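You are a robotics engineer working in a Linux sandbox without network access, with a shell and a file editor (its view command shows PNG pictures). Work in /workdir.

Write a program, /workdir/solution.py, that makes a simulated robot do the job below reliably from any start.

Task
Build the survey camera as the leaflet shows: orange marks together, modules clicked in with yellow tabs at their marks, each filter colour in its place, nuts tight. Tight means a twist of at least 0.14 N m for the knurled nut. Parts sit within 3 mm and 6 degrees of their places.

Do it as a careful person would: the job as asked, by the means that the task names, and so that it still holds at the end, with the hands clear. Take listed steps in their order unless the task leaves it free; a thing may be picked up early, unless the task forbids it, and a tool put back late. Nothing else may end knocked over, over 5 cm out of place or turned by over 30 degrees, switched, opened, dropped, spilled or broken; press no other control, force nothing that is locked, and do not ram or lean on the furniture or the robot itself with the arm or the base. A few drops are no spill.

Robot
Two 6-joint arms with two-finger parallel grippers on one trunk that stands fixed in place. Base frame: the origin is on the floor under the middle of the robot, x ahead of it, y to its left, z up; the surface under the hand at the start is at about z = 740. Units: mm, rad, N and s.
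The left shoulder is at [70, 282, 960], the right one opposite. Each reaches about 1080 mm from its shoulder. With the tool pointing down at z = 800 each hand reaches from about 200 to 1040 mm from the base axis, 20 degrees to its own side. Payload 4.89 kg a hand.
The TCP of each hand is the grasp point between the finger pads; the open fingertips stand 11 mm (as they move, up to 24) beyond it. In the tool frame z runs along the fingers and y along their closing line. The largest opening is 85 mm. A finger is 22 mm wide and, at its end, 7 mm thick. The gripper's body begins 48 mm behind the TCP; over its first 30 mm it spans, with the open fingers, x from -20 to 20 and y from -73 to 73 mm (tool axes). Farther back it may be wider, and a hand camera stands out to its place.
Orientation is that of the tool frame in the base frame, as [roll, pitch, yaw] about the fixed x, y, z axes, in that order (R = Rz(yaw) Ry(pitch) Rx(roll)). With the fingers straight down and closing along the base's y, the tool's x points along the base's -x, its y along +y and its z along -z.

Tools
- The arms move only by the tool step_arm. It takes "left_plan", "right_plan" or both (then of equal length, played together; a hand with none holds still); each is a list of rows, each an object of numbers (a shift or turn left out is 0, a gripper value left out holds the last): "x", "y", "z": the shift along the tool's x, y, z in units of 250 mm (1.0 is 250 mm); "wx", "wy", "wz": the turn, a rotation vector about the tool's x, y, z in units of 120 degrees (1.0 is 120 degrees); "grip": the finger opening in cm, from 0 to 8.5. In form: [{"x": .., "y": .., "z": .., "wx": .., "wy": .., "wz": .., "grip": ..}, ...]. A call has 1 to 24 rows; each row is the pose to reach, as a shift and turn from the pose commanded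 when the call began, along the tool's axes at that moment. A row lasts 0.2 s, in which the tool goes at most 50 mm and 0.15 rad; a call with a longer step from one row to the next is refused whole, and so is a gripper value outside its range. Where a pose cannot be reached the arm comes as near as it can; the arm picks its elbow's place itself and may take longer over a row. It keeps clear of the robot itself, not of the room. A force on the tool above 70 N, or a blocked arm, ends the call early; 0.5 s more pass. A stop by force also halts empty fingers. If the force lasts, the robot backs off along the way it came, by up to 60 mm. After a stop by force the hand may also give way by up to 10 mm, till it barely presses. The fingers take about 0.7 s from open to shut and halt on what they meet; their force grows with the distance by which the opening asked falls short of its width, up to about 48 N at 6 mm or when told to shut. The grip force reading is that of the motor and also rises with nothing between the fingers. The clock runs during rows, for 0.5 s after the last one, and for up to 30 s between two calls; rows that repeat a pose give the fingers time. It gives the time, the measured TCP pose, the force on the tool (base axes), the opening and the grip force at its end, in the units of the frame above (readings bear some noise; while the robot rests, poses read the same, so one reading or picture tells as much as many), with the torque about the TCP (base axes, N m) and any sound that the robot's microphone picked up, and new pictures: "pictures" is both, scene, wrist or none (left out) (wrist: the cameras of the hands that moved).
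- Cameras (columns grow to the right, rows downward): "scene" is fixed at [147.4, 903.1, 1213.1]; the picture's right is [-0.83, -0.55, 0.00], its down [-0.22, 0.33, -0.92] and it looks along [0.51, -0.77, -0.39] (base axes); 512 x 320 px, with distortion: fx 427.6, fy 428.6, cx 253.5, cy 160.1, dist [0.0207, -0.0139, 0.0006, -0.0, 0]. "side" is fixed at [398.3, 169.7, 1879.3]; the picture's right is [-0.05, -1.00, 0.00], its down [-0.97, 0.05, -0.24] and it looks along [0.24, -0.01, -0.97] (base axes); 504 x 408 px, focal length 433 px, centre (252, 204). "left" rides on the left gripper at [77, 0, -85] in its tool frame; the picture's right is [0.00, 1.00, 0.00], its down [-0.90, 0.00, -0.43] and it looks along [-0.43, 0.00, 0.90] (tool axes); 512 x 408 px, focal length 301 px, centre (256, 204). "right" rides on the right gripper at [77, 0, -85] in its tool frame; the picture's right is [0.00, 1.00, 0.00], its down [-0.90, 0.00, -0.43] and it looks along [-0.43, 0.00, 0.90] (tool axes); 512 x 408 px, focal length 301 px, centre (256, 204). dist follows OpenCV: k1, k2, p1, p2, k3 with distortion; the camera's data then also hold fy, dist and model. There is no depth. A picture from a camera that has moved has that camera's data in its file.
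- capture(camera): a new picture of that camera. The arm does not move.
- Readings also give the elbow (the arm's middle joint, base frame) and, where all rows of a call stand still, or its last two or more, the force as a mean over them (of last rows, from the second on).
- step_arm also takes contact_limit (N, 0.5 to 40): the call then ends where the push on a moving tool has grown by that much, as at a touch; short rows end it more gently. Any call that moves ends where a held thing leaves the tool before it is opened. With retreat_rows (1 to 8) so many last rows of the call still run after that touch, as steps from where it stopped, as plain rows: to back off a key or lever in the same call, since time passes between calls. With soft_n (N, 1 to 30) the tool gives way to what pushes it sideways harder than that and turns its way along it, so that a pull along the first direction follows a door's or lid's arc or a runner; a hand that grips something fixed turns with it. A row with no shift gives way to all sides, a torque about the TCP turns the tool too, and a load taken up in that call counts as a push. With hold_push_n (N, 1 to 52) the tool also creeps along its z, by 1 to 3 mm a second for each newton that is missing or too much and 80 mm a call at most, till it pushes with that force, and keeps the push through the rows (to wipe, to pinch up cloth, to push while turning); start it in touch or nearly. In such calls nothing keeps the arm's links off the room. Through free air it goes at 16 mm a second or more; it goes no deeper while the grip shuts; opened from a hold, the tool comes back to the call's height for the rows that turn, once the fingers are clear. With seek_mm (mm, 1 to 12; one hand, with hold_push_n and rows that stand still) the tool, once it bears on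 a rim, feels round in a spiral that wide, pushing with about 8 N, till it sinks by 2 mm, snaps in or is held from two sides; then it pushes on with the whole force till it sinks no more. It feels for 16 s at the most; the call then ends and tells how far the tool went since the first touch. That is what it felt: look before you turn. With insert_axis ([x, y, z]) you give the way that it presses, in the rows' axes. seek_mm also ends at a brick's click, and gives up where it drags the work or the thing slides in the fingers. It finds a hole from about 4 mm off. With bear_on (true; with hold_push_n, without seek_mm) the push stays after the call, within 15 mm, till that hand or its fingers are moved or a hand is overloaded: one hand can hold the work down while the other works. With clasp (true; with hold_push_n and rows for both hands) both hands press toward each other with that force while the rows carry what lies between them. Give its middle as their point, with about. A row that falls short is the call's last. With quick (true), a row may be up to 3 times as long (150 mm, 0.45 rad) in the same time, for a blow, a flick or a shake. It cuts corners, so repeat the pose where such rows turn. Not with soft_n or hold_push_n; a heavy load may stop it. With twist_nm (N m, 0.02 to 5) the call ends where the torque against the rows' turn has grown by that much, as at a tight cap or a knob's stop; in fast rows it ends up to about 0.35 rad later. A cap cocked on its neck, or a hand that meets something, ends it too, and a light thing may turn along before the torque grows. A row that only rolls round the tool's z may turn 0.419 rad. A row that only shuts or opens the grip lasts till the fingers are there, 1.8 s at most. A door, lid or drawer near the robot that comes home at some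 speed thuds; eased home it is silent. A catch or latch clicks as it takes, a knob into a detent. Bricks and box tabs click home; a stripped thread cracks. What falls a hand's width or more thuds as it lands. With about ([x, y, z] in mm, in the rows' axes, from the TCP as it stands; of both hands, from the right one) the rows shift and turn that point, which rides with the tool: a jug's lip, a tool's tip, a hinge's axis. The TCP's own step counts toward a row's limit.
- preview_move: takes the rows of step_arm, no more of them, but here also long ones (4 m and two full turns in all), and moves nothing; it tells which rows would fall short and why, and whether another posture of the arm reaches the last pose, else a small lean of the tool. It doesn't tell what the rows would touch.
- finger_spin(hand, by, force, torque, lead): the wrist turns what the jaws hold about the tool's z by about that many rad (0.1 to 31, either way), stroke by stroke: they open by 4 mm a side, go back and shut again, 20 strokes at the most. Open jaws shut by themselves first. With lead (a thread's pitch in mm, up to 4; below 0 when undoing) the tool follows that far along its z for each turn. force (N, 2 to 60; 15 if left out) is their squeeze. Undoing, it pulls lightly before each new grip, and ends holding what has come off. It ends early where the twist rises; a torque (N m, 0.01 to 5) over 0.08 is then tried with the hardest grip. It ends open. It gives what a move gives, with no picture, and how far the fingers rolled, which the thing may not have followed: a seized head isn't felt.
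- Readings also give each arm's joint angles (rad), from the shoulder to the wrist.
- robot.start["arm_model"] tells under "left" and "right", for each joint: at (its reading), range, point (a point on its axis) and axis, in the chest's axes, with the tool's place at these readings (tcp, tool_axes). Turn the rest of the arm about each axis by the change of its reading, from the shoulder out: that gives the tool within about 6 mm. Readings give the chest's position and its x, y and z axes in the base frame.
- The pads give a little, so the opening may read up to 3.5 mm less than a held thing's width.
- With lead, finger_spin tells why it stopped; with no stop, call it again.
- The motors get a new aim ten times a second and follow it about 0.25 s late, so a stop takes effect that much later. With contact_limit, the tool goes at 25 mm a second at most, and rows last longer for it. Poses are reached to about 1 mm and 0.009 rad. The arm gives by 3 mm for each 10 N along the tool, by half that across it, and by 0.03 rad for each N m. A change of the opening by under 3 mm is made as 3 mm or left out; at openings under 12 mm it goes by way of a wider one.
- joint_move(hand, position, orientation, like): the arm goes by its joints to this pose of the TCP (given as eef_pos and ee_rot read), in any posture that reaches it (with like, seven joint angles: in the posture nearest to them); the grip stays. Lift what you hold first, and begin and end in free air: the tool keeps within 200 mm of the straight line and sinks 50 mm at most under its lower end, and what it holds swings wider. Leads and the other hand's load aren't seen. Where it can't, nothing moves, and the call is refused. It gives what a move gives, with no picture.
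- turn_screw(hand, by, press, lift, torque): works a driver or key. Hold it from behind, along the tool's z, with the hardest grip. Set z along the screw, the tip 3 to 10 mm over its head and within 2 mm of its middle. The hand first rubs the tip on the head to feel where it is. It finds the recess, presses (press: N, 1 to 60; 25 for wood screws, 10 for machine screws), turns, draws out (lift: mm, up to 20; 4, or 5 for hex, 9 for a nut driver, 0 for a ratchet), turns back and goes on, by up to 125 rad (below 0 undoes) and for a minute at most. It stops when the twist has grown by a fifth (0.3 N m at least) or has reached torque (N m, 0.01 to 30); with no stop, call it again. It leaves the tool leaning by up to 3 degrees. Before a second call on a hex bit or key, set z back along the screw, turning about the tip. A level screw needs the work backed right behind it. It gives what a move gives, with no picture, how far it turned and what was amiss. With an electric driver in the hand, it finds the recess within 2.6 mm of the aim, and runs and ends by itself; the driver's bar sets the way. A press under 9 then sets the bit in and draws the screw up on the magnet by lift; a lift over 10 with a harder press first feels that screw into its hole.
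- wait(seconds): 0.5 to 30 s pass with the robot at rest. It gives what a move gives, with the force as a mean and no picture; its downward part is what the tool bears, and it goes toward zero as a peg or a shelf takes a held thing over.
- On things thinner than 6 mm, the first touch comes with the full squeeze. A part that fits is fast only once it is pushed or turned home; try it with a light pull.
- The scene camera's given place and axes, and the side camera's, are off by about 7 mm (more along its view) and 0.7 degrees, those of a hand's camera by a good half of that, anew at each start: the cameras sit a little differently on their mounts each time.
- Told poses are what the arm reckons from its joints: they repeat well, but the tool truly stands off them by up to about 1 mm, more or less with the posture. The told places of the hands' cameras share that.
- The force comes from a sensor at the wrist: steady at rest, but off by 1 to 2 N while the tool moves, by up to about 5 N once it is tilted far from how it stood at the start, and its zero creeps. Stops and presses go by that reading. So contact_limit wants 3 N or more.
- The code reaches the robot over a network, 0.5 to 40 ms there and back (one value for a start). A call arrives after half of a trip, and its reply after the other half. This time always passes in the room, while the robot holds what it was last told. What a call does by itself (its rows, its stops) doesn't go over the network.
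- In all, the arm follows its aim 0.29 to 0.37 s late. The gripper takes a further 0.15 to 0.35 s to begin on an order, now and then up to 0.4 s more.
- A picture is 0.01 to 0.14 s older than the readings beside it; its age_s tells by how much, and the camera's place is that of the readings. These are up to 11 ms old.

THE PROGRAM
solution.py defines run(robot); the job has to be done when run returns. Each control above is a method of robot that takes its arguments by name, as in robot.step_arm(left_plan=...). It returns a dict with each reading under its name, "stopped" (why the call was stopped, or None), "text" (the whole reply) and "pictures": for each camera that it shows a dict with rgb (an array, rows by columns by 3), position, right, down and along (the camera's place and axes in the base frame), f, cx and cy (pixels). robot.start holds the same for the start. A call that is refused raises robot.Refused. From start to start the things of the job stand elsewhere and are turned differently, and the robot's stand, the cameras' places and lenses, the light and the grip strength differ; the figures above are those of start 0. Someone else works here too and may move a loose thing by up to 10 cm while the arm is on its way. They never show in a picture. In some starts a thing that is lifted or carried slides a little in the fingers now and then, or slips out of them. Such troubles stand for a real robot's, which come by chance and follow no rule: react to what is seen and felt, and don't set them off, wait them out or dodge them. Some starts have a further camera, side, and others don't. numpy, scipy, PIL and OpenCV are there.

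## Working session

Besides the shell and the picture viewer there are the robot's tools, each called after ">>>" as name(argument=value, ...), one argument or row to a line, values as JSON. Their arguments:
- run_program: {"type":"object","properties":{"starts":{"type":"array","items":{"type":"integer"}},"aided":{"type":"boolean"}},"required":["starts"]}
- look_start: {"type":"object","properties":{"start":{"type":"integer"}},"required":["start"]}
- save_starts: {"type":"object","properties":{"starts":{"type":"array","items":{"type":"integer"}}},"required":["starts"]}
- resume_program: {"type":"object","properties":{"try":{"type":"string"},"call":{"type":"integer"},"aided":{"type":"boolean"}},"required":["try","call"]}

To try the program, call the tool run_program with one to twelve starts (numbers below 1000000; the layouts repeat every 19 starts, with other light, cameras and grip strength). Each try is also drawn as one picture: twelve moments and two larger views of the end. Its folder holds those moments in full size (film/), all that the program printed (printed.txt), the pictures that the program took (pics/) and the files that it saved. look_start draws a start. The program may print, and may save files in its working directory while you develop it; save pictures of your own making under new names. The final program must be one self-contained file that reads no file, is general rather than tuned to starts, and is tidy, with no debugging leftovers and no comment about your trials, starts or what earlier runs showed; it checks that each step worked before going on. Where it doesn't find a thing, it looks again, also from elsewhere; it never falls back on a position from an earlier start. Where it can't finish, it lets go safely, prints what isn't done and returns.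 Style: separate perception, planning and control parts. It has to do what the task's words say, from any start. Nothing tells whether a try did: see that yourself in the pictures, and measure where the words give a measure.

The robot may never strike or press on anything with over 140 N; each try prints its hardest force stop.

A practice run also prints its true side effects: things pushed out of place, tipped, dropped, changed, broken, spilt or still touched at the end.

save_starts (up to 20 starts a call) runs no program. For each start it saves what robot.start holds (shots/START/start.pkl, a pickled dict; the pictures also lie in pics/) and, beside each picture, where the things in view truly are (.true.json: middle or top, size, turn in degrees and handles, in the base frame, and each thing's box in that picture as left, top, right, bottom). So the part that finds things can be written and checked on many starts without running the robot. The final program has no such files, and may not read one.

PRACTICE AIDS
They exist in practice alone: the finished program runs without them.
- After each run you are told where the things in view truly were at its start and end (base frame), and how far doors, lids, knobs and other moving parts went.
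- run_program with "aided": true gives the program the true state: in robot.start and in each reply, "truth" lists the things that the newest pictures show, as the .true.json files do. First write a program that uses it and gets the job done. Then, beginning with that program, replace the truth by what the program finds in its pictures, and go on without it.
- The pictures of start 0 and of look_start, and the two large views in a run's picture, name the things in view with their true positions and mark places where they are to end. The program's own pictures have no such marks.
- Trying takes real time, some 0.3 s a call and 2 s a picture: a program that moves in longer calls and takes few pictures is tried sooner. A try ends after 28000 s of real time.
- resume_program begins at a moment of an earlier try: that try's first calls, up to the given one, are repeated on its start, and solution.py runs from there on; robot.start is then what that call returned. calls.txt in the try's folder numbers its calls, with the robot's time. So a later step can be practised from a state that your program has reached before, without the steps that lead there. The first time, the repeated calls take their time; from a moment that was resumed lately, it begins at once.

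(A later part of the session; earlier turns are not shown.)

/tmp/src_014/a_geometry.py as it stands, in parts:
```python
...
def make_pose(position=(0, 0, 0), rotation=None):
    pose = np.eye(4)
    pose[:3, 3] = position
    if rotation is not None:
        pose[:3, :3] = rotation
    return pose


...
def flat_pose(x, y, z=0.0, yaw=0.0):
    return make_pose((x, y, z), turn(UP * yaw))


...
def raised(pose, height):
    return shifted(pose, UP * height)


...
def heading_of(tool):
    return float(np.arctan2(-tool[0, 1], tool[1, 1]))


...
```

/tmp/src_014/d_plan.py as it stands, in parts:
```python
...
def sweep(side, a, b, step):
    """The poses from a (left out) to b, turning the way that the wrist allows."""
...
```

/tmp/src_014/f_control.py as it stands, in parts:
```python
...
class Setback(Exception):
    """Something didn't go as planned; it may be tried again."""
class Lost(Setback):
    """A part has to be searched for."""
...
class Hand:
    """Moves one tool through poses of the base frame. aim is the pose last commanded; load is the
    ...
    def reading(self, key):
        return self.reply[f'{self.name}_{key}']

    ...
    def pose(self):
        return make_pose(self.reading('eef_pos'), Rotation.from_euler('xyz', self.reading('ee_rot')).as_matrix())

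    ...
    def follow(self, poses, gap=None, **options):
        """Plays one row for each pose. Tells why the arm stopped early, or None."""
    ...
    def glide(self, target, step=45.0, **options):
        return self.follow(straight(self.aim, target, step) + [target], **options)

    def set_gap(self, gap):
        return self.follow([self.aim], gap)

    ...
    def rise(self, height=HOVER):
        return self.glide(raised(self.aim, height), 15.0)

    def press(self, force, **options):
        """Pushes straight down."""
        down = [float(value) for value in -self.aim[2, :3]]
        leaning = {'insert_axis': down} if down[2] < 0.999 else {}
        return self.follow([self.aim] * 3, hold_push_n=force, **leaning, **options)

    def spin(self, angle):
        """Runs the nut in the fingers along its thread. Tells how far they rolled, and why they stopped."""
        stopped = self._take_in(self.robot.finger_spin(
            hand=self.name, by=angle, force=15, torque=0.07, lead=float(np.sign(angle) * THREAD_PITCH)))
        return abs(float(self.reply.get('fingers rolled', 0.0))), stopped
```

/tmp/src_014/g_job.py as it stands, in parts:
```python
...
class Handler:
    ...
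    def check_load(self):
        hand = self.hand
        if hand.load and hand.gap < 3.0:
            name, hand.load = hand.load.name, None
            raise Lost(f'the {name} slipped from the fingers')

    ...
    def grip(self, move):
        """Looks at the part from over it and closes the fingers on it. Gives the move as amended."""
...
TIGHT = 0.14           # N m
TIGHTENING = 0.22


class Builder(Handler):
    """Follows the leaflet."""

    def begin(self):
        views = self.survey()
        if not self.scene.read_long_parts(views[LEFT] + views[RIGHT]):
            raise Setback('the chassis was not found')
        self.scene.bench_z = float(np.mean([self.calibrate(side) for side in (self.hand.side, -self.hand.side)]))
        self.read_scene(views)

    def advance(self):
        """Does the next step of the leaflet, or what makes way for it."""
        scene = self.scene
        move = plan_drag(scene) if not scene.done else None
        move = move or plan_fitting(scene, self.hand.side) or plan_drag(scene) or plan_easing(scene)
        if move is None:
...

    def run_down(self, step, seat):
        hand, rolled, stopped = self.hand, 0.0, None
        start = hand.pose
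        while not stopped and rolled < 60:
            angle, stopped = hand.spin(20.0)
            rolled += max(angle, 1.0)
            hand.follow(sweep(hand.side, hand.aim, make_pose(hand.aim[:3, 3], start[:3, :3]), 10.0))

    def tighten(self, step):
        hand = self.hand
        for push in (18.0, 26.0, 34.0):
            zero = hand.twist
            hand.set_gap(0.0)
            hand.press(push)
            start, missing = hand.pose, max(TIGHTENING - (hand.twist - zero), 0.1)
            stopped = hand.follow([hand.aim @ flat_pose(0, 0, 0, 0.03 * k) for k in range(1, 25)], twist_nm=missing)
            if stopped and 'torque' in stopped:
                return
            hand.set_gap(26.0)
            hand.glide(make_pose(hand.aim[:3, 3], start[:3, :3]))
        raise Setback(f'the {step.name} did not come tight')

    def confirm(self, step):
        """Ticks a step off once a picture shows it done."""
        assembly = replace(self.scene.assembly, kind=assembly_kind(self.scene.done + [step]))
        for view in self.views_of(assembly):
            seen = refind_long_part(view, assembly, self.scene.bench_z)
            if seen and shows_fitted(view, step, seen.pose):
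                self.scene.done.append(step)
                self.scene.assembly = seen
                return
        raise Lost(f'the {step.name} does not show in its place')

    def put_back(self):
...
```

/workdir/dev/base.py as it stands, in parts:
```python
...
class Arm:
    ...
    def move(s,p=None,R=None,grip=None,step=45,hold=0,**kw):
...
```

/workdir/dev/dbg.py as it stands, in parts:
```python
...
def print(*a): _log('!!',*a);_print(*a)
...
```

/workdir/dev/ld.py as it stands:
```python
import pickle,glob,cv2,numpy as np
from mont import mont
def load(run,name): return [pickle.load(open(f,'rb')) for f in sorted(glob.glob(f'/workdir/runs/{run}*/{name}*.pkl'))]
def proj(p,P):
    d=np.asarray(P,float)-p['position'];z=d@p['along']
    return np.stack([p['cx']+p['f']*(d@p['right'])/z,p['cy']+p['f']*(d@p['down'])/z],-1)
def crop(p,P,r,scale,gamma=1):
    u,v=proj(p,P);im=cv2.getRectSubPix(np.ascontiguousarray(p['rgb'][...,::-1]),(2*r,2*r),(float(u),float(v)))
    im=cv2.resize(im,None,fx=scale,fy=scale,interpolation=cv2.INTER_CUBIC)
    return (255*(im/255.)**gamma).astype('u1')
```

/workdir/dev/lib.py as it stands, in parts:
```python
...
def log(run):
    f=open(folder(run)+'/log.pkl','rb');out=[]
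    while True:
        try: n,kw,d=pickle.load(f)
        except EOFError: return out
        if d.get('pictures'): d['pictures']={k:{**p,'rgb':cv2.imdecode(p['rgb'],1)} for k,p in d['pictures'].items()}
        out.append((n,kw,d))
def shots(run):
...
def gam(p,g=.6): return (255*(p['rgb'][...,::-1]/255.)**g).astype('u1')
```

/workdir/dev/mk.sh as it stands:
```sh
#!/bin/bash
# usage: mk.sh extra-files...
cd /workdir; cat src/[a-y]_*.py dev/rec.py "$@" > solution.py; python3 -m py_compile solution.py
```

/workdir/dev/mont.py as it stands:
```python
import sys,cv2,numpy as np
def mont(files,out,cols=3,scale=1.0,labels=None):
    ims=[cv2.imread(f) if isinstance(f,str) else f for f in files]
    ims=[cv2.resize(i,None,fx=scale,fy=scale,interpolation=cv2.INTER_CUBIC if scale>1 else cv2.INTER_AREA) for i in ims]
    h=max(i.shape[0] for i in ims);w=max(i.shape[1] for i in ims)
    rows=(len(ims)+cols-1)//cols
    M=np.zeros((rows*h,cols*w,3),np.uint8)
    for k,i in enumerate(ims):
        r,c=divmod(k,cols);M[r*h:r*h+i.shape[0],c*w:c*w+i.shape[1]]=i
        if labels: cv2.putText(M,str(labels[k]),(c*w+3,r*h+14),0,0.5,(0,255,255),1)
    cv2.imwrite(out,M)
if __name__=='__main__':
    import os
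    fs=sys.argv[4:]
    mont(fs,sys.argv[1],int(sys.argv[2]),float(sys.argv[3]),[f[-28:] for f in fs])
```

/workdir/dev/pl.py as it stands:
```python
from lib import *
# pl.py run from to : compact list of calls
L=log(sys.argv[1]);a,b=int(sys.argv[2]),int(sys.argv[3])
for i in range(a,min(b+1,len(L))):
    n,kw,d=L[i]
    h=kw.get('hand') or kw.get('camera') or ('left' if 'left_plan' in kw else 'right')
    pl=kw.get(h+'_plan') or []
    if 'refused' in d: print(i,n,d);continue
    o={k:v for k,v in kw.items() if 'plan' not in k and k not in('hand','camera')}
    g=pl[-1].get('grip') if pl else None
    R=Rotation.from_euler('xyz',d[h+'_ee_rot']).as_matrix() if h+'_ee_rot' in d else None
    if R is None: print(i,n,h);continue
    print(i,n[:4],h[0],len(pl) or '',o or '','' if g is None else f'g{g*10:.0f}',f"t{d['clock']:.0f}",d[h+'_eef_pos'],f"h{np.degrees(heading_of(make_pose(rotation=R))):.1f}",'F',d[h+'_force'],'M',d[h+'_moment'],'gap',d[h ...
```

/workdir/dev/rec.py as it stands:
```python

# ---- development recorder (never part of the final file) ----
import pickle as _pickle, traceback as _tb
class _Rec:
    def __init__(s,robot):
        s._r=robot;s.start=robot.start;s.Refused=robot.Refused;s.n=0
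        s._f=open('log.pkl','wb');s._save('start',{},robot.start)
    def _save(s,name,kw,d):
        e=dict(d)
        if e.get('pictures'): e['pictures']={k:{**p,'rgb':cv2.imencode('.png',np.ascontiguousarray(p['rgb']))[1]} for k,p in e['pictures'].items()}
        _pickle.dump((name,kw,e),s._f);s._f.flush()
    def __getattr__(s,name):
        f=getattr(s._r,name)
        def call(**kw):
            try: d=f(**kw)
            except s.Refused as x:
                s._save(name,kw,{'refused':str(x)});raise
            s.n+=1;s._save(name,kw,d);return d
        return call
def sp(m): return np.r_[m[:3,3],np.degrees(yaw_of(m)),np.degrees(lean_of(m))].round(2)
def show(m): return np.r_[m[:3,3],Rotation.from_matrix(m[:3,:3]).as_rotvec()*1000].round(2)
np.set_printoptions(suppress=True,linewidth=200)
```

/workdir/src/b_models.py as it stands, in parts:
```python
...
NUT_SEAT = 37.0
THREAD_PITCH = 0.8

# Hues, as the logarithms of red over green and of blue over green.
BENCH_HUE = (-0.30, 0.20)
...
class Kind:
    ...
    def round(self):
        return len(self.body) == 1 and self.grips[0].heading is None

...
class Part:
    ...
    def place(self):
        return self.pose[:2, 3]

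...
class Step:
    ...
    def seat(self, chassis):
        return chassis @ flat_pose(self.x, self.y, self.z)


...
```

```bash
cd /workdir/dev; grep -n -A14 "fit . nut" ../runs/014_start29/trace.txt | head -40; echo; grep -A14 "fit . nut" ../runs/014_start34/trace.txt | cut -c1-260 | head -64
```

```text
153:#441 t711 fit R nut [521.6   -0.03 740.    30.  ] -> nut at (-71, -41) cost 20 tilt 0 w17.2 gaps 30.2 30.2
154-#443   sight -> nut [521.58  -0.33 740.     0.  ] d0.3 s1.00 m1.00
155-#447   grip -> gap 16.7
156-#451   sight -> chassis [759.95  96.64 740.   -79.06] d0.5 s0.92 m0.65
157-#451 t728 insert seat z 777.0
158-#459   press -> (6.0,) {} z 781.7 F [-3.6, 0.9, 6.5] M [-0.14, -0.01, -0.01] gap 16.5  None
159-#460   spin -> (20.0,) {} z 779.1 F [0.7, 1.2, 0.9] M [-0.16, 0.11, 0.02] gap 25.3  (20.001, None)
160-#463   spin -> (20.0,) {} z 777.0 F [0.6, 0.4, 0.5] M [-0.05, 0.08, 0.0] gap 26.0  (17.541, 'the twist at the wrist rose to the torque asked for')
161-#466   press -> (18.0,) {} z 777.1 F [-4.8, -2.2, 18.5] M [-0.28, 0.08, 0.07] gap 16.7  None
162-#467   tighten -> () {} z 776.9 F [-0.2, 0.7, 1.7] M [-0.1, -0.08, 0.07] gap 16.5  stopped in row 10 (right hand): the torque grew by the amount asked; the commanded pose is now the measured one
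163-#469 t897 confirm 
164-#470   confirm -> [759.09  96.08 740.   -79.55   0.  ] s0.87
165:#470 t897 fit R nut [641.85  60.38 740.    30.  ] -> nut at (71, 41) cost 21 tilt 0 w17.2 gaps 30.2 30.2
166-#472   sight -> nut [641.87  60.48 740.     0.  ] d0.1 s1.00 m1.00
167-#477   grip -> gap 16.1
168-#481   sight -> chassis [759.69  96.42 740.   -79.68] d0.7 s0.96 m0.69
169-#481 t914 insert seat z 777.0
170-#489   press -> (6.0,) {} z 782.2 F [-1.2, 0.5, 7.1] M [-0.19, 0.09, 0.0] gap 16.1  None
171-#490   spin -> (20.0,) {} z 779.6 F [-0.9, 1.5, 0.2] M [-0.2, -0.12, 0.01] gap 25.3  (20.001, None)
172-#493   spin -> (20.0,) {} z 778.9 F [-0.3, 1.3, 0.1] M [-0.18, -0.04, 0.0] gap 26.0  (17.471, 'the twist at the wrist rose to the torque asked for')
173-#496   press -> (18.0,) {} z 779.3 F [-5.1, -2.3, 17.6] M [-0.16, 0.2, 0.1] gap 16.7  None
174-#497   tighten -> () {} z 779.0 F [-0.1, 1.0, 1.7] M [-0.11, 0.06, 0.02] gap 16.5  stopped in row 9 (right hand): the torque grew by the amount asked; the commanded pose is now the measured one
175-#499 t1083 confirm 
176-#500   confirm -> [758.83  96.08 740.   -80.34   0.  ] s0.94
177:#500 t1083 fit L nut [604.82 203.48 740.   -15.  ] -> nut at (-71, 41) cost 19 tilt 0 w17.2 gaps 30.2 30.2
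178-#503   sight -> nut [605.07 204.02 740.     0.  ] d0.6 s1.00 m1.00
179-#509   grip -> gap 17.2
180-#513   sight -> chassis [758.45  96.14 740.   -80.08] d0.4 s0.78 m0.71
181-#513 t1105 insert seat z 777.0
182-#525   press -> (6.0,) {} z 785.2 F [-3.2, 1.1, 6.9] M [0.04, 0.0, 0.03] gap 17.2  None
183-#526   press -> (4.0,) {} z 784.9 F [-1.2, 0.5, 3.1] M [0.07, 0.08, 0.03] gap 17.2  None
184-#527   press -> (10.0,) {'seek_mm': 4} z 780.6 F [1.0, 6.8, 6.1] M [0.13, 0.17, -0.05] gap 16.1  None
185-#528   spin -> (20.0,) {} z 778.7 F [-0.2, 0.3, -0.3] M [-0.02, -0.03, 0.02] gap 25.3  (16.598, None)
186-#531   spin -> (20.0,) {} z 776.1 F [-0.4, -0.1, -0.5] M [0.02, -0.05, 0.03] gap 25.3  (19.722, None)
187-#534   spin -> (20.0,) {} z 776.0 F [0.6, 0.4, -1.0] M [-0.05, 0.08, 0.0] gap 25.3  (1.431, 'the twist at the wrist rose to the torque asked for')
188-#537   press -> (18.0,) {} z 776.1 F [-6.5, 1.1, 19.3] M [0.12, 0.07, -0.07] gap 16.7  None
189-#538   tighten -> () {} z 774.2 F [0.2, -0.7, 0.7] M [0.14, -0.01, -0.01] gap 16.5  stopped in row 19 (left hand): the torque grew by the amount asked; the commanded pose is now the measured one
190-#540 t1311 confirm 
191-#541   confirm -> [773.97  92.56 740.   -71.83   0.  ] s0.75
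192:#541 t1311 fit L nut [548.57  82.14 740.   -15.  ] -> nut at (71, -41) cost 20 tilt 0 w17.2 gaps 30.2 30.2

#378 t570 fit R nut [610.51  50.14 740.45  30.  ] -> nut at (-71, -41) cost 20 tilt 0 w17.2 gaps 30.2 30.2
#380   sight -> nut [610.    49.68 740.45   0.  ] d0.7 s1.00 m1.00
#387   grip -> gap 17.1
#391   sight -> chassis [725.97 -36.41 740.45 -89.2 ] d0.4 s0.94 m0.69
#391 t588 insert seat z 777.5
#400   press -> (6.0,) {} z 782.1 F [-1.9, -1.3, 7.6] M [0.02, -0.02, -0.11] gap 16.5  None
#401   spin -> (20.0,) {} z 782.0 F [-1.0, 0.0, 0.4] M [0.0, -0.17, 0.0] gap 25.2  (0.122, 'the twist at the wrist rose to the torque asked for')
#404   press -> (18.0,) {} z 781.2 F [-4.8, -3.0, 17.1] M [0.01, 0.0, -0.14] gap 16.5  None
#409   press -> (26.0,) {} z 772.8 F [-7.2, -4.8, 24.3] M [0.03, 0.03, 0.01] gap 15.9  None
#414   press -> (34.0,) {} z 773.0 F [-9.7, -0.6, 33.8] M [-0.32, 0.01, -0.04] gap 15.9  None
#415   tighten -> () {} z 772.8 F [-3.3, -0.7, 3.6] M [0.07, -0.25, -0.04] gap 15.9  stopped in row 9 (right hand): the torque grew by the amount asked; the commanded pose is now the measured one
#417 t647 confirm 
#418   confirm -> [726.48 -37.43 740.45 -89.34   0.  ] s0.93
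#418 t647 fit R nut [558.93  34.47 740.45  30.  ] -> nut at (71, 41) cost 21 tilt 0 w17.2 gaps 30.2 30.2
#420   sight -> nut [559.    34.51 740.45   0.  ] d0.1 s1.00 m1.00
#426   grip -> gap 16.8
#430   sight -> chassis [726.5  -37.23 740.45 -89.37] d0.2 s0.92 m0.69
#430 t666 insert seat z 777.5
#440   press -> (6.0,) {} z 784.4 F [-3.0, -1.0, 7.2] M [0.09, 0.02, 0.01] gap 16.5  None
#441   spin -> (20.0,) {} z 779.4 F [-1.5, -0.5, -0.2] M [0.08, -0.23, 0.0] gap 25.2  (20.001, None)
#444   spin -> (20.0,) {} z 778.1 F [-0.8, -0.5, -0.6] M [0.07, -0.15, 0.0] gap 26.1  (17.506, 'the twist at the wrist rose to the torque asked for')
#447   press -> (18.0,) {} z 778.1 F [-6.1, -1.8, 18.2] M [-0.05, -0.01, -0.07] gap 16.5  None
#448   tighten -> () {} z 776.9 F [-0.8, 0.1, 1.9] M [-0.01, -0.06, -0.02] gap 16.5  stopped in row 15 (right hand): the torque grew by the amount asked; the commanded pose is now the measured one
#450 t836 confirm 
#451   confirm -> [726.38 -36.5  740.45 -89.11   0.  ] s0.94
#451 t836 fit L nut [596.12 -35.25 740.45 -30.  ] -> nut at (-71, 41) cost 19 tilt 0 w17.2 gaps 30.2 30.2
#454   sight -> nut [596.79 -34.71 740.45   0.  ] d0.9 s1.00 m1.00
#457   grip -> gap 15.9
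#461   sight -> chassis [726.08 -35.17 740.45 -89.16] d1.4 s0.96 m0.74
#461 t855 insert seat z 777.5
#469   press -> (6.0,) {} z 782.2 F [-0.8, 0.9, 7.4] M [0.01, 0.22, 0.0] gap 15.9  None
#470   spin -> (20.0,) {} z 781.1 F [0.8, 0.5, -0.9] M [-0.08, 0.11, 0.0] gap 25.2  (19.722, None)
#473   spin -> (20.0,) {} z 778.0 F [0.8, 0.7, -0.7] M [-0.12, 0.09, 0.02] gap 25.2  (18.099, 'the twist at the wrist rose to the torque asked for')
#476   press -> (18.0,) {} z 777.9 F [-5.6, 2.7, 18.8] M [0.1, 0.24, 0.02] gap 15.9  None
#477   tighten -> () {} z 777.5 F [-1.3, 1.6, -0.2] M [-0.11, 0.0, -0.05] gap 16.5  stopped in row 10 (left hand): the torque grew by the amount asked; the commanded pose is now the measured one
#479 t1025 confirm 
#480   confirm -> [727.54 -33.07 740.45 -89.44   0.  ] s1.00
#480 t1025 fit L nut [ 540.39 -107.46  740.45  -30.  ] -> nut at (71, -41) cost 19 tilt 0 w17.2 gaps 30.2 30.2
#482   sight -> nut [ 540.53 -107.01  740.45    0.  ] d0.5 s1.00 m1.00
#486   grip -> gap 17.1
#490   sight -> chassis [727.87 -33.5  740.45 -89.55] d0.5 s0.96 m0.41
#490 t1041 insert seat z 777.5
#499   press -> (6.0,) {} z 785.3 F [-2.0, 1.6, 6.5] M [-0.01, 0.11, 0.0] gap 17.1  None
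#500   press -> (4.0,) {} z 785.2 F [-2.3, -0.4, 3.4] M [-0.06, 0.12, -0.01] gap 17.1  None
#501   press -> (10.0,) {'seek_mm': 4} z 781.1 F [-1.5, 7.4, 5.5] M [-0.09, 0.09, 0.01] gap 17.1  None
#502   spin -> (20.0,) {} z 779.3 F [0.1, 0.0, 0.1] M [-0.03, 0.01, 0.01] gap 26.1  (19.722, None)
#505   spin -> (20.0,) {} z 776.5 F [1.0, 0.2, -1.4] M [-0.04, 0.14, -0.01] gap 25.5  (17.453, 'the twist at the wrist rose to the torque asked for')
#508   press -> (18.0,) {} z 776.3 F [-4.9, 4.6, 19.9] M [0.02, 0.24, 0.02] gap 17.1  None
#509   tighten -> () {} z 774.6 F [-0.4, 0.6, 0.4] M [-0.15, -0.01, -0.16] gap 15.9  stopped in row 20 (left hand): the torque grew by the amount asked; the commanded pose is now the measured one
#511 t1229 confirm 
#512   confirm -> [731.35 -34.67 740.45 -89.51   0.  ] s0.83
!! DONE 18 1232.8
```

View /workdir/start0/pics/000_side.png

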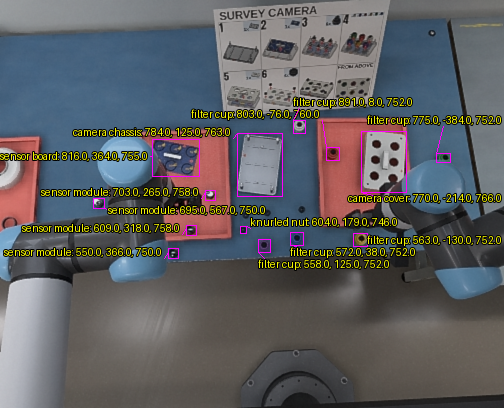

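```bash
cd /workdir/dev; W=50 python3 pl.py 14_29 524 541 | cut -c1-230; sed -n '530,540p' ../runs/014_start29/calls.txt | cut -c1-150; python3 - <<'E'
from lib import *
L=log('14_29')
for i in (528,534,537,538): print(i,L[i][2]['text'][:900],'\n')
E
```

```text
524 step l 8 {'contact_limit': 4.0}  t1119 [787.0, 173.7, 812.6] h70.2 F [-0.6, -0.2, -0.2] M [0.07, -0.05, 0.03] gap 17.2 43.5  stopped in row 5 (left hand): the force on the too
525 step l 3 {'hold_push_n': 6.0}  t1120 [786.9, 173.9, 812.4] h70.2 F [-3.2, 1.1, 6.9] M [0.04, 0.0, 0.03] gap 17.2 42.8  
526 step l 3 {'hold_push_n': 4.0}  t1121 [786.7, 174.1, 812.1] h70.2 F [-1.2, 0.5, 3.1] M [0.07, 0.08, 0.03] gap 17.2 42.9  
527 step l 3 {'hold_push_n': 10.0, 'seek_mm': 4}  t1138 [789.6, 173.6, 807.8] h69.8 F [1.0, 6.8, 6.1] M [0.13, 0.17, -0.05] gap 16.1 42.9  
528 fing l  {'by': 20.0, 'force': 15, 'torque': 0.07, 'lead': 0.8}  t1199 [790.0, 172.9, 805.9] h-160.3 F [-0.2, 0.3, -0.3] M [-0.02, -0.03, 0.02] gap 25.3 0.0  
529 step l 24   t1204 [789.1, 173.0, 806.4] h2.3 F [-0.1, -0.4, -0.8] M [0.07, -0.01, 0.01] gap 25.3 0.0  
530 step l 10   t1207 [789.2, 172.8, 805.6] h70.1 F [-0.9, 0.0, -1.0] M [0.0, -0.13, 0.02] gap 25.3 0.0  
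531 fing l  {'by': 20.0, 'force': 15, 'torque': 0.07, 'lead': 0.8}  t1271 [790.4, 173.9, 803.3] h-160.1 F [-0.4, -0.1, -0.5] M [0.02, -0.05, 0.03] gap 25.3 0.1  
532 step l 24   t1277 [790.8, 174.1, 803.3] h2.5 F [-0.7, 0.6, -1.0] M [-0.07, -0.09, 0.01] gap 25.3 0.1  
533 step l 10   t1279 [790.6, 174.1, 803.4] h70.0 F [-0.5, 0.0, 0.0] M [0.02, -0.07, 0.02] gap 25.3 0.0  
534 fing l  {'by': 20.0, 'force': 15, 'torque': 0.07, 'lead': 0.8}  t1294 [789.8, 173.7, 803.2] h-26.0 F [0.6, 0.4, -1.0] M [-0.05, 0.08, 0.0] gap 25.3 0.1  the twist at the wrist rose to the torque asked fo
535 step l 14   t1298 [789.9, 173.8, 803.2] h69.9 F [-0.5, -0.2, -0.6] M [0.04, -0.06, 0.02] gap 25.3 0.0  
536 step l 1  g0 t1299 [789.9, 173.7, 803.3] h69.8 F [-1.2, -0.1, -0.1] M [0.03, -0.24, -0.04] gap 16.7 42.6  
537 step l 3 {'hold_push_n': 18.0}  t1301 [789.9, 173.8, 803.3] h69.8 F [-6.5, 1.1, 19.3] M [0.12, 0.07, -0.07] gap 16.7 42.9  
538 step l 24 {'twist_nm': 0.31049450009919066}  t1308 [789.9, 173.9, 801.4] h41.3 F [0.2, -0.7, 0.7] M [0.14, -0.01, -0.01] gap 16.5 42.8  stopped in row 19 (left hand): the torque grew by 
539 step l 1  g30 t1309 [789.9, 173.9, 801.3] h41.3 F [-0.2, -1.0, -0.2] M [0.16, -0.03, 0.03] gap 29.9 0.0  
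540 step l 6   t1311 [789.6, 174.0, 863.3] h41.3 F [-0.3, 0.3, -1.0] M [-0.02, -0.04, 0.01] gap 29.9 0.1  
541 capture left
530 1207.0 s step_arm
531 1271.2 s finger_spin
532 1276.7 s step_arm
533 1279.3 s step_arm
534 1294.5 s finger_spin
535 1297.9 s step_arm
536 1299.3 s step_arm
537 1300.6 s step_arm
538 1307.6 s step_arm
539 1308.9 s step_arm
540 1310.7 s step_arm
528 clock: 1198.9
left_eef_pos: [790.0, 172.9, 805.9]
left_ee_rot: [-3.123, 0.016, 0.345]
left_force: [-0.2, 0.3, -0.3]
left_mean force: [-0.32, 0.25, -0.43]
left_moment: [-0.02, -0.03, 0.02]
left_finger_gap: 25.3
left_finger_force: 0.0
left_joint angles: [0.155, 0.857, 0.0, 1.215, 2.049, 1.581, -2.641]
left_elbow: [376.2, 364.0, 1238.0]
right_eef_pos: [451.2, -480.4, 998.9]
right_ee_rot: [3.138, -0.003, 3.141]
right_force: [0.4, 0.9, 0.7]
right_mean force: [0.26, 0.93, 0.62]
right_moment: [-0.13, 0.08, 0.01]
right_finger_gap: 30.4
right_finger_force: 0.0
right_joint angles: [-0.499, -0.227, 0.0, 2.143, 1.911, 1.569, -0.501]
right_elbow: [-19.9, -367.9, 1373.9]
chest position: [0.1, 0.0, 960.0]
chest axes: [[1.0, 0.0, 0.0], [0.0, 1.0, 0.0], [0.0, 0.0, 1.0]]
fingers rolled: 16.598
strokes: 7 

534 clock: 1294.5
left_eef_pos: [789.8, 173.7, 803.2]
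left_ee_rot: [3.138, -0.003, 2.688]
left_force: [0.6, 0.4, -1.0]
left_mean force: [0.61, 0.18, -0.82]
left_moment: [-0.05, 0.08, 0.0]
left_finger_gap: 25.3
left_finger_force: 0.1
left_joint angles: [0.152, 0.85, 0.0, 1.243, 2.091, 1.576, -0.302]
left_elbow: [374.1, 364.9, 1241.1]
right_eef_pos: [451.2, -480.4, 998.9]
right_ee_rot: [3.138, -0.003, 3.141]
right_force: [0.5, 1.1, 0.9]
right_mean force: [0.4, 1.19, 0.81]
right_moment: [-0.16, 0.06, 0.01]
right_finger_gap: 30.4
right_finger_force: 0.1
right_joint angles: [-0.499, -0.227, 0.0, 2.143, 1.911, 1.569, -0.501]
right_elbow: [-19.9, -367.9, 1373.9]
chest position: [0.1, 0.0, 960.0]
chest axes: [[1.0, 0.0, 0.0], [0.0, 1.0, 0.0], [0.0, 0.0, 1.0]]
fingers rolled: 1.431
strokes: 3
stopped: the twist at the wrist rose to the torque asked for 

537 clock: 1300.6
left_eef_pos: [789.9, 173.8, 803.3]
left_ee_rot: [3.136, 0.003, -1.923]
left_force: [-6.5, 1.1, 19.3]
left_mean force: [-5.23, 1.03, 14.66]
left_moment: [0.12, 0.07, -0.07]
left_finger_gap: 16.7
left_finger_force: 42.9
left_joint angles: [0.152, 0.852, 0.0, 1.237, 2.084, 1.576, 1.37]
left_elbow: [374.9, 364.9, 1240.0]
right_eef_pos: [450.6, -480.5, 999.2]
right_ee_rot: [3.138, -0.002, 3.141]
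right_force: [0.4, 1.2, 0.8]
right_mean force: [0.42, 1.21, 0.84]
right_moment: [-0.18, 0.06, 0.01]
right_finger_gap: 30.4
right_finger_force: 0.0
right_joint angles: [-0.499, -0.227, 0.0, 2.143, 1.911, 1.569, -0.501]
right_elbow: [-19.9, -367.9, 1373.9]
left joints allow a turn about the tool's z of: [4.363, -1.571]
chest position: [-0.6, 0.0, 960.0]
chest axes: [[1.0, 0.0, 0.0007], [0.0, 1.0, 0.0001], [-0.0007, -0.0001, 1.0]] 

538 clock: 1307.6
left_eef_pos: [789.9, 173.9, 801.4]
left_ee_rot: [3.14, 0.005, -2.42]
left_force: [0.2, -0.7, 0.7]
left_moment: [0.14, -0.01, -0.01]
left_finger_gap: 16.5
left_finger_force: 42.8
left_joint angles: [0.152, 0.85, 0.0, 1.246, 2.1, 1.576, 0.873]
left_elbow: [374.9, 364.9, 1240.0]
right_eef_pos: [451.1, -480.4, 998.9]
right_ee_rot: [3.138, -0.003, 3.141]
right_force: [0.1, 1.1, -0.1]
right_moment: [-0.15, 0.04, 0.02]
right_finger_gap: 30.4
right_finger_force: 0.0
right_joint angles: [-0.499, -0.227, 0.0, 2.143, 1.911, 1.569, -0.501]
right_elbow: [-19.9, -367.9, 1373.9]
left joints allow a turn about the tool's z of: [3.84, -2.094]
chest position: [-0.1, 0.1, 960.0]
chest axes: [[1.0, -0.0001, 0.0001], [0.0001, 1.0, 0.0], [-0.0001, 0.0, 1.0]]
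stopped in row 19 (left hand): the torque grew by the amount asked; the commanded pose is now the measured one 
```

```bash
cd /workdir/dev; python3 - <<'E'
from lib import *
for r in ('14_29','14_31','14_35'):
    L=log(r)
    for h,o in (('left','right'),('right','left')):
        # idle hand
        idle=np.array([d[h+'_moment'] for n,kw,d in L if o+'_plan' in kw and 'refused' not in d])
        mv=np.array([d[h+'_moment'] for n,kw,d in L if h+'_plan' in kw and 'refused' not in d and len(kw)==1 and d[h+'_eef_pos'][2]>840 and abs(abs(d[h+'_ee_rot'][0])-3.14)<.05])
        print(r,h,'idle diff sd',(np.diff(idle,axis=0).std(axis=0)/1.414).round(3),'moving sd',mv.std(axis=0).round(3),mv.mean(axis=0).round(3))
E
```

```text
14_29 left idle diff sd [0.033 0.029 0.006] moving sd [0.065 0.066 0.02 ] [ 0.02  -0.105  0.007]
14_29 right idle diff sd [0.024 0.025 0.006] moving sd [0.058 0.061 0.017] [-0.119  0.038 -0.003]
14_31 left idle diff sd [0.029 0.025 0.005] moving sd [0.06  0.054 0.013] [-0.038 -0.007 -0.009]
14_31 right idle diff sd [0.025 0.023 0.004] moving sd [0.047 0.041 0.013] [ 0.021  0.042 -0.009]
14_35 left idle diff sd [0.021 0.022 0.004] moving sd [0.051 0.042 0.01 ] [-0.019  0.025  0.009]
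14_35 right idle diff sd [0.027 0.023 0.005] moving sd [0.05  0.056 0.012] [-0.052 -0.037 -0.018]
```

```bash
cd /workdir; cat > dev/n1.py <<'E'
def run(robot):
    r=_Rec(robot);h=Hand(r,'left')
    def ch():
        T=r.capture(camera='left').get('truth') or []
        return [(t['name'][:9],np.round(t['centre'],1).tolist(),t['yaw']) for t in T if 'cover' in t['name'] or ('nut' in t['name'] and np.linalg.norm(np.array(t['centre'][:2])-h.pose[:2,3])<10)]
    h.follow([h.aim]*3);zero=h.twist;print('zero',zero,ch())
    start=h.aim
    for push in (12,22):
        h.set_gap(0);h.press(push);print('push',push,round(h.twist-zero,3),h.gap)
        for k in range(9):
            h.follow([h.aim@flat_pose(0,0,0,0.05)]*3,hold_push_n=push)
            print(k,round(h.twist-zero,3),round(np.degrees(heading_of(h.pose)),1),h.pose[:3,3].round(1),h.reading('force'),h.gap,h.reply.get('heard',''),h.reply['stopped'],ch() if k%3==2 else '')
            if h.twist-zero>.3: break
        h.set_gap(26);h.glide(start)
    h.set_gap(0);h.press(22);print('undo',round(h.twist-zero,3))
    for k in range(9):
        h.follow([h.aim@flat_pose(0,0,0,-0.05)]*3,hold_push_n=22)
        print(k,round(h.twist-zero,3),round(np.degrees(heading_of(h.pose)),1),h.pose[:3,3].round(1),h.gap,ch() if k%3==2 else '')
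    h.set_gap(26);h.glide(start)
    for k in range(4):
        print('unspin',h.spin(-20),h.gap,h.pose[:3,3],h.reply['text'][-150:])
        if h.gap<19: break
        h.follow(sweep(h.side,h.aim,make_pose(h.aim[:3,3],start[:3,:3]),10.0))
    h.rise();print(h.gap,ch())
E
dev/mk.sh dev/n1.py
```

```text
(no output)
```

>>> resume_program(
  try="014_start29",
  call=535,
  aided=true,
)

```text
start 29: the program ran to its end; ended at 1355 s after 53 calls; force stops 0; side effects: survey cover is still touched; survey nut0 is still touched; picture: runs/015_start29/film.png
truly, at the start (base frame, mm): camera chassis middle [759.0, 93.0, 763.0], turned -80.0 degrees; sensor board middle [773.0, 373.0, 755.0], turned -95.0 degrees; filter cup middle [642.0, 127.0, 752.0], turned 53.0 degrees; filter cup middle [502.0, -182.0, 752.0], turned 142.0 degrees; filter cup middle [650.0, -1.0, 752.0], turned -45.0 degrees; filter cup middle [571.0, -89.0, 760.0], turned 119.0 degrees; filter cup middle [572.0, 19.0, 752.0], turned -51.0 degrees; filter cup middle [604.0, -356.0, 752.0], turned 34.0 degrees; camera cover middle [670.0, -207.0, 766.0], turned 15.0 degrees; sensor module middle [625.0, 444.0, 758.0], turned 92.0 degrees; sensor module middle [670.0, 391.0, 758.0], turned 171.0 degrees; sensor module middle [679.0, 347.0, 758.0], turned -4.0 degrees; sensor module middle [582.0, 461.0, 758.0], turned 8.0 degrees; sensor module middle [574.0, 369.0, 758.0], turned -34.0 degrees; sensor module middle [567.0, 311.0, 758.0], turned 16.0 degrees; knurled nut middle [605.0, 205.0, 746.0], turned -53.0 degrees
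truly, at the end (base frame, mm): camera chassis middle [777.0, 105.0, 795.0], turned -70.0 degrees; sensor board middle [777.0, 107.0, 787.0], turned -70.0 degrees; filter cup middle [738.0, 137.0, 806.0], turned 39.0 degrees; filter cup middle [785.0, 150.0, 816.0], turned -141.0 degrees; filter cup middle [753.0, 95.0, 792.0], turned -40.0 degrees; filter cup middle [799.0, 109.0, 802.0], turned 124.0 degrees; filter cup middle [767.0, 54.0, 779.0], turned -18.0 degrees; filter cup middle [813.0, 68.0, 789.0], turned 5.0 degrees; camera cover middle [776.0, 102.0, 802.0], turned -70.0 degrees; sensor module middle [738.0, 140.0, 800.0], turned -73.0 degrees; sensor module middle [815.0, 70.0, 783.0], turned -70.0 degrees; sensor module middle [800.0, 112.0, 797.0], turned -69.0 degrees; sensor module middle [786.0, 153.0, 810.0], turned -71.0 degrees; sensor module middle [768.0, 57.0, 773.0], turned -70.0 degrees; sensor module middle [753.0, 98.0, 787.0], turned -70.0 degrees; knurled nut middle [790.0, 173.0, 842.0], turned 23.0 degrees
  None 
2 0.109 61.4 [789.7 173.9 802.8] [-3.7, 0.6, 11.8] 16.1  None [('camera co', [774.0, 93.0, 771.0], -72.0), ('knurled n', [790.0, 174.0, 783.0], 39.0)]
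3 0.118 58.6 [789.7 173.9 802.8] [-3.3, -0.1, 11.7] 16.1  None 
4 0.149 55.8 [789.8 173.9 802.7] [-4.1, 0.2, 11.7] 16.1  None 
5 0.169 53.0 [789.8 173.9 802.7] [-4.8, 0.9, 14.1] 16.1  None [('camera co', [774.0, 93.0, 771.0], -72.0), ('knurled n', [790.0, 174.0, 783.0], 31.0)]
6 0.179 50.1 [789.9 174.  802.7] [-3.7, 0.8, 10.9] 16.1  None 
7 0.209 47.3 [790.  173.9 802.6] [-5.1, 1.3, 13.9] 16.5  None 
8 0.22 44.6 [790.1 174.  802.6] [-5.4, 1.1, 11.1] 16.5  None [('camera co', [774.0, 93.0, 771.0], -72.0), ('knurled n', [790.0, 174.0, 783.0], 24.0)]
push 22 -0.001 17.2
0 0.22 67.1 [790.1 173.  801.4] [-4.5, -0.8, 22.4] 17.2  None 
1 0.22 64.2 [790.1 173.1 801.4] [-4.7, -0.8, 21.9] 17.2  None 
2 0.17 61.5 [790.1 173.2 801.4] [-4.2, -0.4, 21.7] 17.2  None [('camera co', [774.0, 93.0, 771.0], -72.0), ('knurled n', [790.0, 174.0, 783.0], 25.0)]
3 0.119 58.6 [790.2 173.  801.4] [-4.6, -0.4, 22.8] 16.7  None 
4 0.059 55.5 [790.3 173.2 801.4] [-4.9, 0.1, 22.2] 16.7  None 
5 0.1 52.7 [790.5 173.5 801.4] [-4.2, 0.7, 21.4] 16.5  None [('camera co', [774.0, 93.0, 771.0], -72.0), ('knurled n', [790.0, 174.0, 783.0], 25.0)]
6 0.05 49.7 [790.5 173.7 801.4] [-3.5, 1.8, 22.2] 16.5  None 
7 0.279 47.2 [790.5 173.7 801.4] [-3.0, 0.6, 22.4] 16.1  None 
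8 0.46 44.5 [790.6 173.7 801.4] [-3.2, 1.8, 22.7] 16.5  None [('camera co', [774.0, 93.0, 771.0], -72.0), ('knurled n', [790.0, 174.0, 783.0], 25.0)]
undo 0.039
0 -0.24 71.5 [790.5 173.  801.2] 17.2 
1 -0.24 74.2 [790.2 172.6 801. ] 17.2 
2 -0.19 77.2 [790.2 172.2 801. ] 17.2 [('camera co', [774.0, 93.0, 771.0], -72.0), ('knurled n', [791.0, 174.0, 783.0], 25.0)]
3 -0.17 80.0 [790.3 171.6 801.3] 16.7 
4 -0.12 82.8 [790.4 171.4 801.3] 16.7 
5 -0.03 85.7 [790.5 171.2 801.3] 16.5 [('camera co', [774.0, 93.0, 771.0], -72.0), ('knurled n', [791.0, 174.0, 783.0], 25.0)]
6 -0.07 88.8 [790.6 171.1 801.3] 16.5 
7 -0.23 91.5 [790.7 171.1 801.3] 16.1 
8 -0.251 94.0 [790.8 171.3 801.2] 16.1 [('camera co', [774.0, 93.0, 771.0], -72.0), ('knurled n', [791.0, 174.0, 783.0], 26.0)]
unspin (0.0, 'the grip shut on nothing') 17.2 [791.8 176.7 801.2] n: [-0.0, 0.0, 960.0]
chest axes: [[1.0, 0.0, 0.0], [0.0, 1.0, 0.0], [0.0, 0.0, 1.0]]
fingers rolled: 0.0
strokes: 0
stopped: the grip shut on nothing
17.2 [('camera co', [776.0, 102.0, 802.0], -70.0), ('knurled n', [790.0, 173.0, 842.0], 23.0)]
```

```bash
cd /workdir; python3 - <<'E'
import re
p='src/g_job.py';s=open(p).read()
a=s.index("    def run_down(self");b=s.index("    def confirm(self")
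s=s[:a]+'''    def run_down(self, step, seat):
        """Spins a nut down till it stops at the end of its thread. One that doesn't is taken off."""
        hand, rolled, stalls = self.hand, 0.0, 0
        seated = raised(hand.aim, seat[2, 3] - hand.load_z + 1.5)
        while rolled < 2 * THREAD_TURN and stalls < 4:
            angle, stopped = hand.spin(20.0)
            rolled += angle
            stalls += bool(stopped) or angle < 1.0
            self.check_load()
            hand.swing(raised(seated, max(THREAD_TURN - rolled, 0) * THREAD_PITCH / (2 * np.pi)))
            if 'twist' in (stopped or '') and rolled > 0.75 * THREAD_TURN:
                return
        for _ in range(4):
            hand.spin(-20.0)
            if hand.gap < self.move.grip.width + 2.5:
                raise Setback(f'the {step.name} did not run down')
            hand.swing(make_pose(hand.aim[:3, 3], seated[:3, :3]))
        hand.load = None
        raise Lost(f'the {step.name} did not come off again')

    def tighten(self, step):
        """Tightens a nut. The push keeps the assembly from turning along."""
        hand, start, most = self.hand, self.hand.aim, 0.0
        for push in TIGHTENING_PUSHES:
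            most = max(most, hand.wrench(TIGHTENING, push))
            if most >= TIGHTENING:
                break
            hand.set_gap(self.move.place.gap)
            hand.swing(start)
        if most < TIGHT + 0.02:
            self.faults.append(f'the {step.name} is not tight')

'''+s[b:]
s=s.replace('''TIGHTENING = 0.22
''','''TIGHTENING = 0.20
TIGHTENING_PUSHES = (12.0, 16.0, 20.0, 24.0)
''')
s=s.replace('''    """Follows the leaflet."""

''','''    """Follows the leaflet."""

    def __init__(self, robot):
        super().__init__(robot)
        self.faults = []

''')
open(p,'w').write(s)
p='src/f_control.py';s=open(p).read()
s=s.replace('''    def set_gap(self, gap):''','''    def swing(self, target):
        """Goes to a pose near by, turning the way that the wrist allows."""
        return self.follow(sweep(self.side, self.aim, target, 10.0))

    def set_gap(self, gap):''')
s+='''
    def wrench(self, goal, push):
        """Shuts the open fingers and turns on bit by bit, till the twist reads goal or grows no
        more. Tells the greatest twist that was read at rest, with the tips clear of the work."""
        self.follow([self.aim] * 3)
        zero, floor, twists = self.twist, self.pose[2, 3] - 3.0, [0.0]
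        self.set_gap(0.0)
        self.press(push)
        while twists[-1] < goal and (len(twists) < 4 or twists[-1] > twists[-4] + 0.015):
            angle = np.clip(1.5 * (goal - twists[-1]), 0.04, 0.1)
            stopped = self.follow([self.aim @ flat_pose(0, 0, 0, angle)] * 4, hold_push_n=push)
            if stopped or self.pose[2, 3] < floor:
                break
            twists.append(self.twist - zero)
        return max(twists)
'''
open(p,'w').write(s)
p='src/b_models.py';s=open(p).read()
s=s.replace("THREAD_PITCH = 0.8\n","THREAD_PITCH = 0.8\nTHREAD_TURN = 37.5     # from the thread's start down to the cover\n")
open(p,'w').write(s)
E
cd dev; python3 sh.py 13_27 4 0.7 119 121 123 125 129 131 133 135; grep -n "fall look\|!!" ../runs/013_start27/trace.txt ../runs/014_start36/trace.txt ../runs/014_start33/trace.txt ../runs/014_start37/trace.txt | cut -c1-120 | head -40
```

```text
../runs/013_start27/trace.txt:18:!! the chassis met something on its way
../runs/013_start27/trace.txt:28:!! the board slipped from the fingers
../runs/013_start27/trace.txt:30:!! no board can be brought to its place
../runs/013_start27/trace.txt:32:!! no board can be brought to its place
../runs/013_start27/trace.txt:34:!! no board can be brought to its place
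../runs/013_start27/trace.txt:36:!! no board can be brought to its place
../runs/013_start27/trace.txt:38:!! no board can be brought to its place
../runs/013_start27/trace.txt:40:!! no board can be brought to its place
../runs/013_start27/trace.txt:42:!! DONE 0 480.8
../runs/014_start36/trace.txt:14:!! the board at (0, 0) met something on its way down
../runs/014_start36/trace.txt:15:!! the board slipped from the fingers
../runs/014_start36/trace.txt:16:#67 fall look
../runs/014_start36/trace.txt:17:#69 fall look
../runs/014_start36/trace.txt:18:#71 fall look
../runs/014_start36/trace.txt:19:#73 fall look
../runs/014_start36/trace.txt:21:!! no board can be brought to its place
../runs/014_start36/trace.txt:23:!! no board can be brought to its place
../runs/014_start36/trace.txt:25:!! no board can be brought to its place
../runs/014_start36/trace.txt:27:!! no board can be brought to its place
../runs/014_start36/trace.txt:29:!! DONE 0 316.9
../runs/014_start33/trace.txt:69:!! the module at (-46, -25) did not go in
../runs/014_start33/trace.txt:86:!! the module slipped from the fingers
../runs/014_start33/trace.txt:87:#265 fall look
../runs/014_start33/trace.txt:88:#267 fall look
../runs/014_start33/trace.txt:89:#269 fall look
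../runs/014_start33/trace.txt:90:#271 fall look
../runs/014_start33/trace.txt:101:!! the module at (0, -25) did not go in
../runs/014_start33/trace.txt:115:!! the module lies otherwise than planned
../runs/014_start33/trace.txt:219:!! the nut is not where it was
../runs/014_start33/trace.txt:221:!! no nut can be brought to its place
../runs/014_start33/trace.txt:223:!! no nut can be brought to its place
../runs/014_start33/trace.txt:225:!! no nut can be brought to its place
../runs/014_start33/trace.txt:227:!! no nut can be brought to its place
../runs/014_start33/trace.txt:229:!! no nut can be brought to its place
../runs/014_start33/trace.txt:231:!! DONE 17 1754.6
../runs/014_start37/trace.txt:22:!! the module lies otherwise than planned
../runs/014_start37/trace.txt:34:!! the fingers did not close on the module
../runs/014_start37/trace.txt:73:!! no module can be brought to its place
../runs/014_start37/trace.txt:171:!! the nut slipped from the fingers
../runs/014_start37/trace.txt:172:#495 fall lookTraceback (most recent call last):
  File "/workdir/dev/sh.py", line 5, in <module>
    mont([gam(S[k][1],float(os.environ.get('G',.7)))[c[1]:c[3],c[0]:c[2]] for k in ks],'/workdir/v/a.png',int(sys.argv[2]),float(sys.argv[3]),ks);print(list(S))
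              ~^^^
KeyError: 129
```

```bash
cd /workdir/dev; python3 - <<'E'
from lib import *
for r,a,b in (('13_27',95,140),('14_36',60,95),('14_33',615,650),('13_26',0,22),('14_37',490,525)):
    S=shots(r);print(r,[(k,S[k][0][0],*np.round(S[k][1]['position']).astype(int).tolist()) for k in S if a<=k<=b])
E
```

```text
13_27 [(104, 'r', 691, -48, 970), (107, 'l', 783, 43, 942), (110, 'l', 910, 108, 926), (114, 'l', 910, 109, 864), (119, 'r', 503, -110, 1138), (121, 'r', 684, -111, 1139), (123, 'r', 683, -411, 1138), (125, 'r', 503, -410, 1138), (128, 'l', 503, 110, 1140), (130, 'l', 684, 110, 1140), (132, 'l', 684, 410, 1140), (134, 'l', 504, 410, 1140), (136, 'l', 690, -49, 969), (139, 'r', 482, -167, 1139)]
14_36 [(61, 'l', 834, 143, 862), (67, 'l', 688, -27, 946), (69, 'l', 705, -162, 902), (71, 'l', 705, 108, 901), (73, 'l', 718, -12, 957), (76, 'r', 551, -186, 1140), (78, 'r', 731, -186, 1139), (80, 'r', 731, -486, 1140), (82, 'r', 550, -485, 1140), (85, 'l', 552, 186, 1140), (87, 'l', 731, 186, 1140), (89, 'l', 732, 486, 1141), (91, 'l', 551, 486, 1140), (93, 'l', 680, -29, 969)]
14_33 [(618, 'r', 918, -95, 951), (621, 'l', 785, -1, 914), (623, 'l', 682, -73, 963), (625, 'l', 675, -213, 1053), (627, 'l', 743, 116, 1044), (629, 'l', 616, -73, 887), (632, 'r', 491, -180, 1139), (634, 'r', 670, -181, 1138), (636, 'r', 671, -480, 1140), (638, 'r', 490, -480, 1140), (641, 'l', 491, 179, 1140), (643, 'l', 671, 181, 1140), (645, 'l', 669, 481, 1140), (647, 'l', 490, 479, 1140), (649, 'l', 689, -6, 994)]
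13_26 [(3, 'l', 522, 151, 1140), (5, 'l', 702, 150, 1139), (7, 'l', 702, 450, 1140), (9, 'l', 522, 450, 1139), (12, 'r', 523, -150, 1140), (14, 'r', 702, -150, 1140), (16, 'r', 703, -450, 1140), (18, 'r', 523, -450, 1139), (20, 'r', 756, -276, 981), (22, 'r', 764, -310, 945)]
14_37 [(490, 'r', 559, -21, 852), (495, 'r', 579, 9, 946), (497, 'r', 595, -127, 902), (499, 'r', 595, 144, 902), (501, 'r', 633, 9, 964), (504, 'l', 489, 179, 1139), (506, 'l', 669, 180, 1139), (508, 'l', 668, 480, 1139), (510, 'l', 488, 479, 1139), (513, 'r', 490, -180, 1141), (515, 'r', 670, -180, 1140), (517, 'r', 670, -481, 1140), (519, 'r', 490, -480, 1141), (521, 'r', 661, 63, 994), (523, 'r', 570, -25, 914)]
```

```bash
cd /workdir/dev; python3 - <<'E'
from lib import *
ims=[]
for r,ks in (('13_27',(121,130,136)),('14_36',(67,69,78)),('14_33',(623,627,634))):
    S=shots(r);ims+=[gam(S[k][1],.75) for k in ks]
mont(ims,'/workdir/v/a.png',3,0.9)
E
```

```text
(no output)
```

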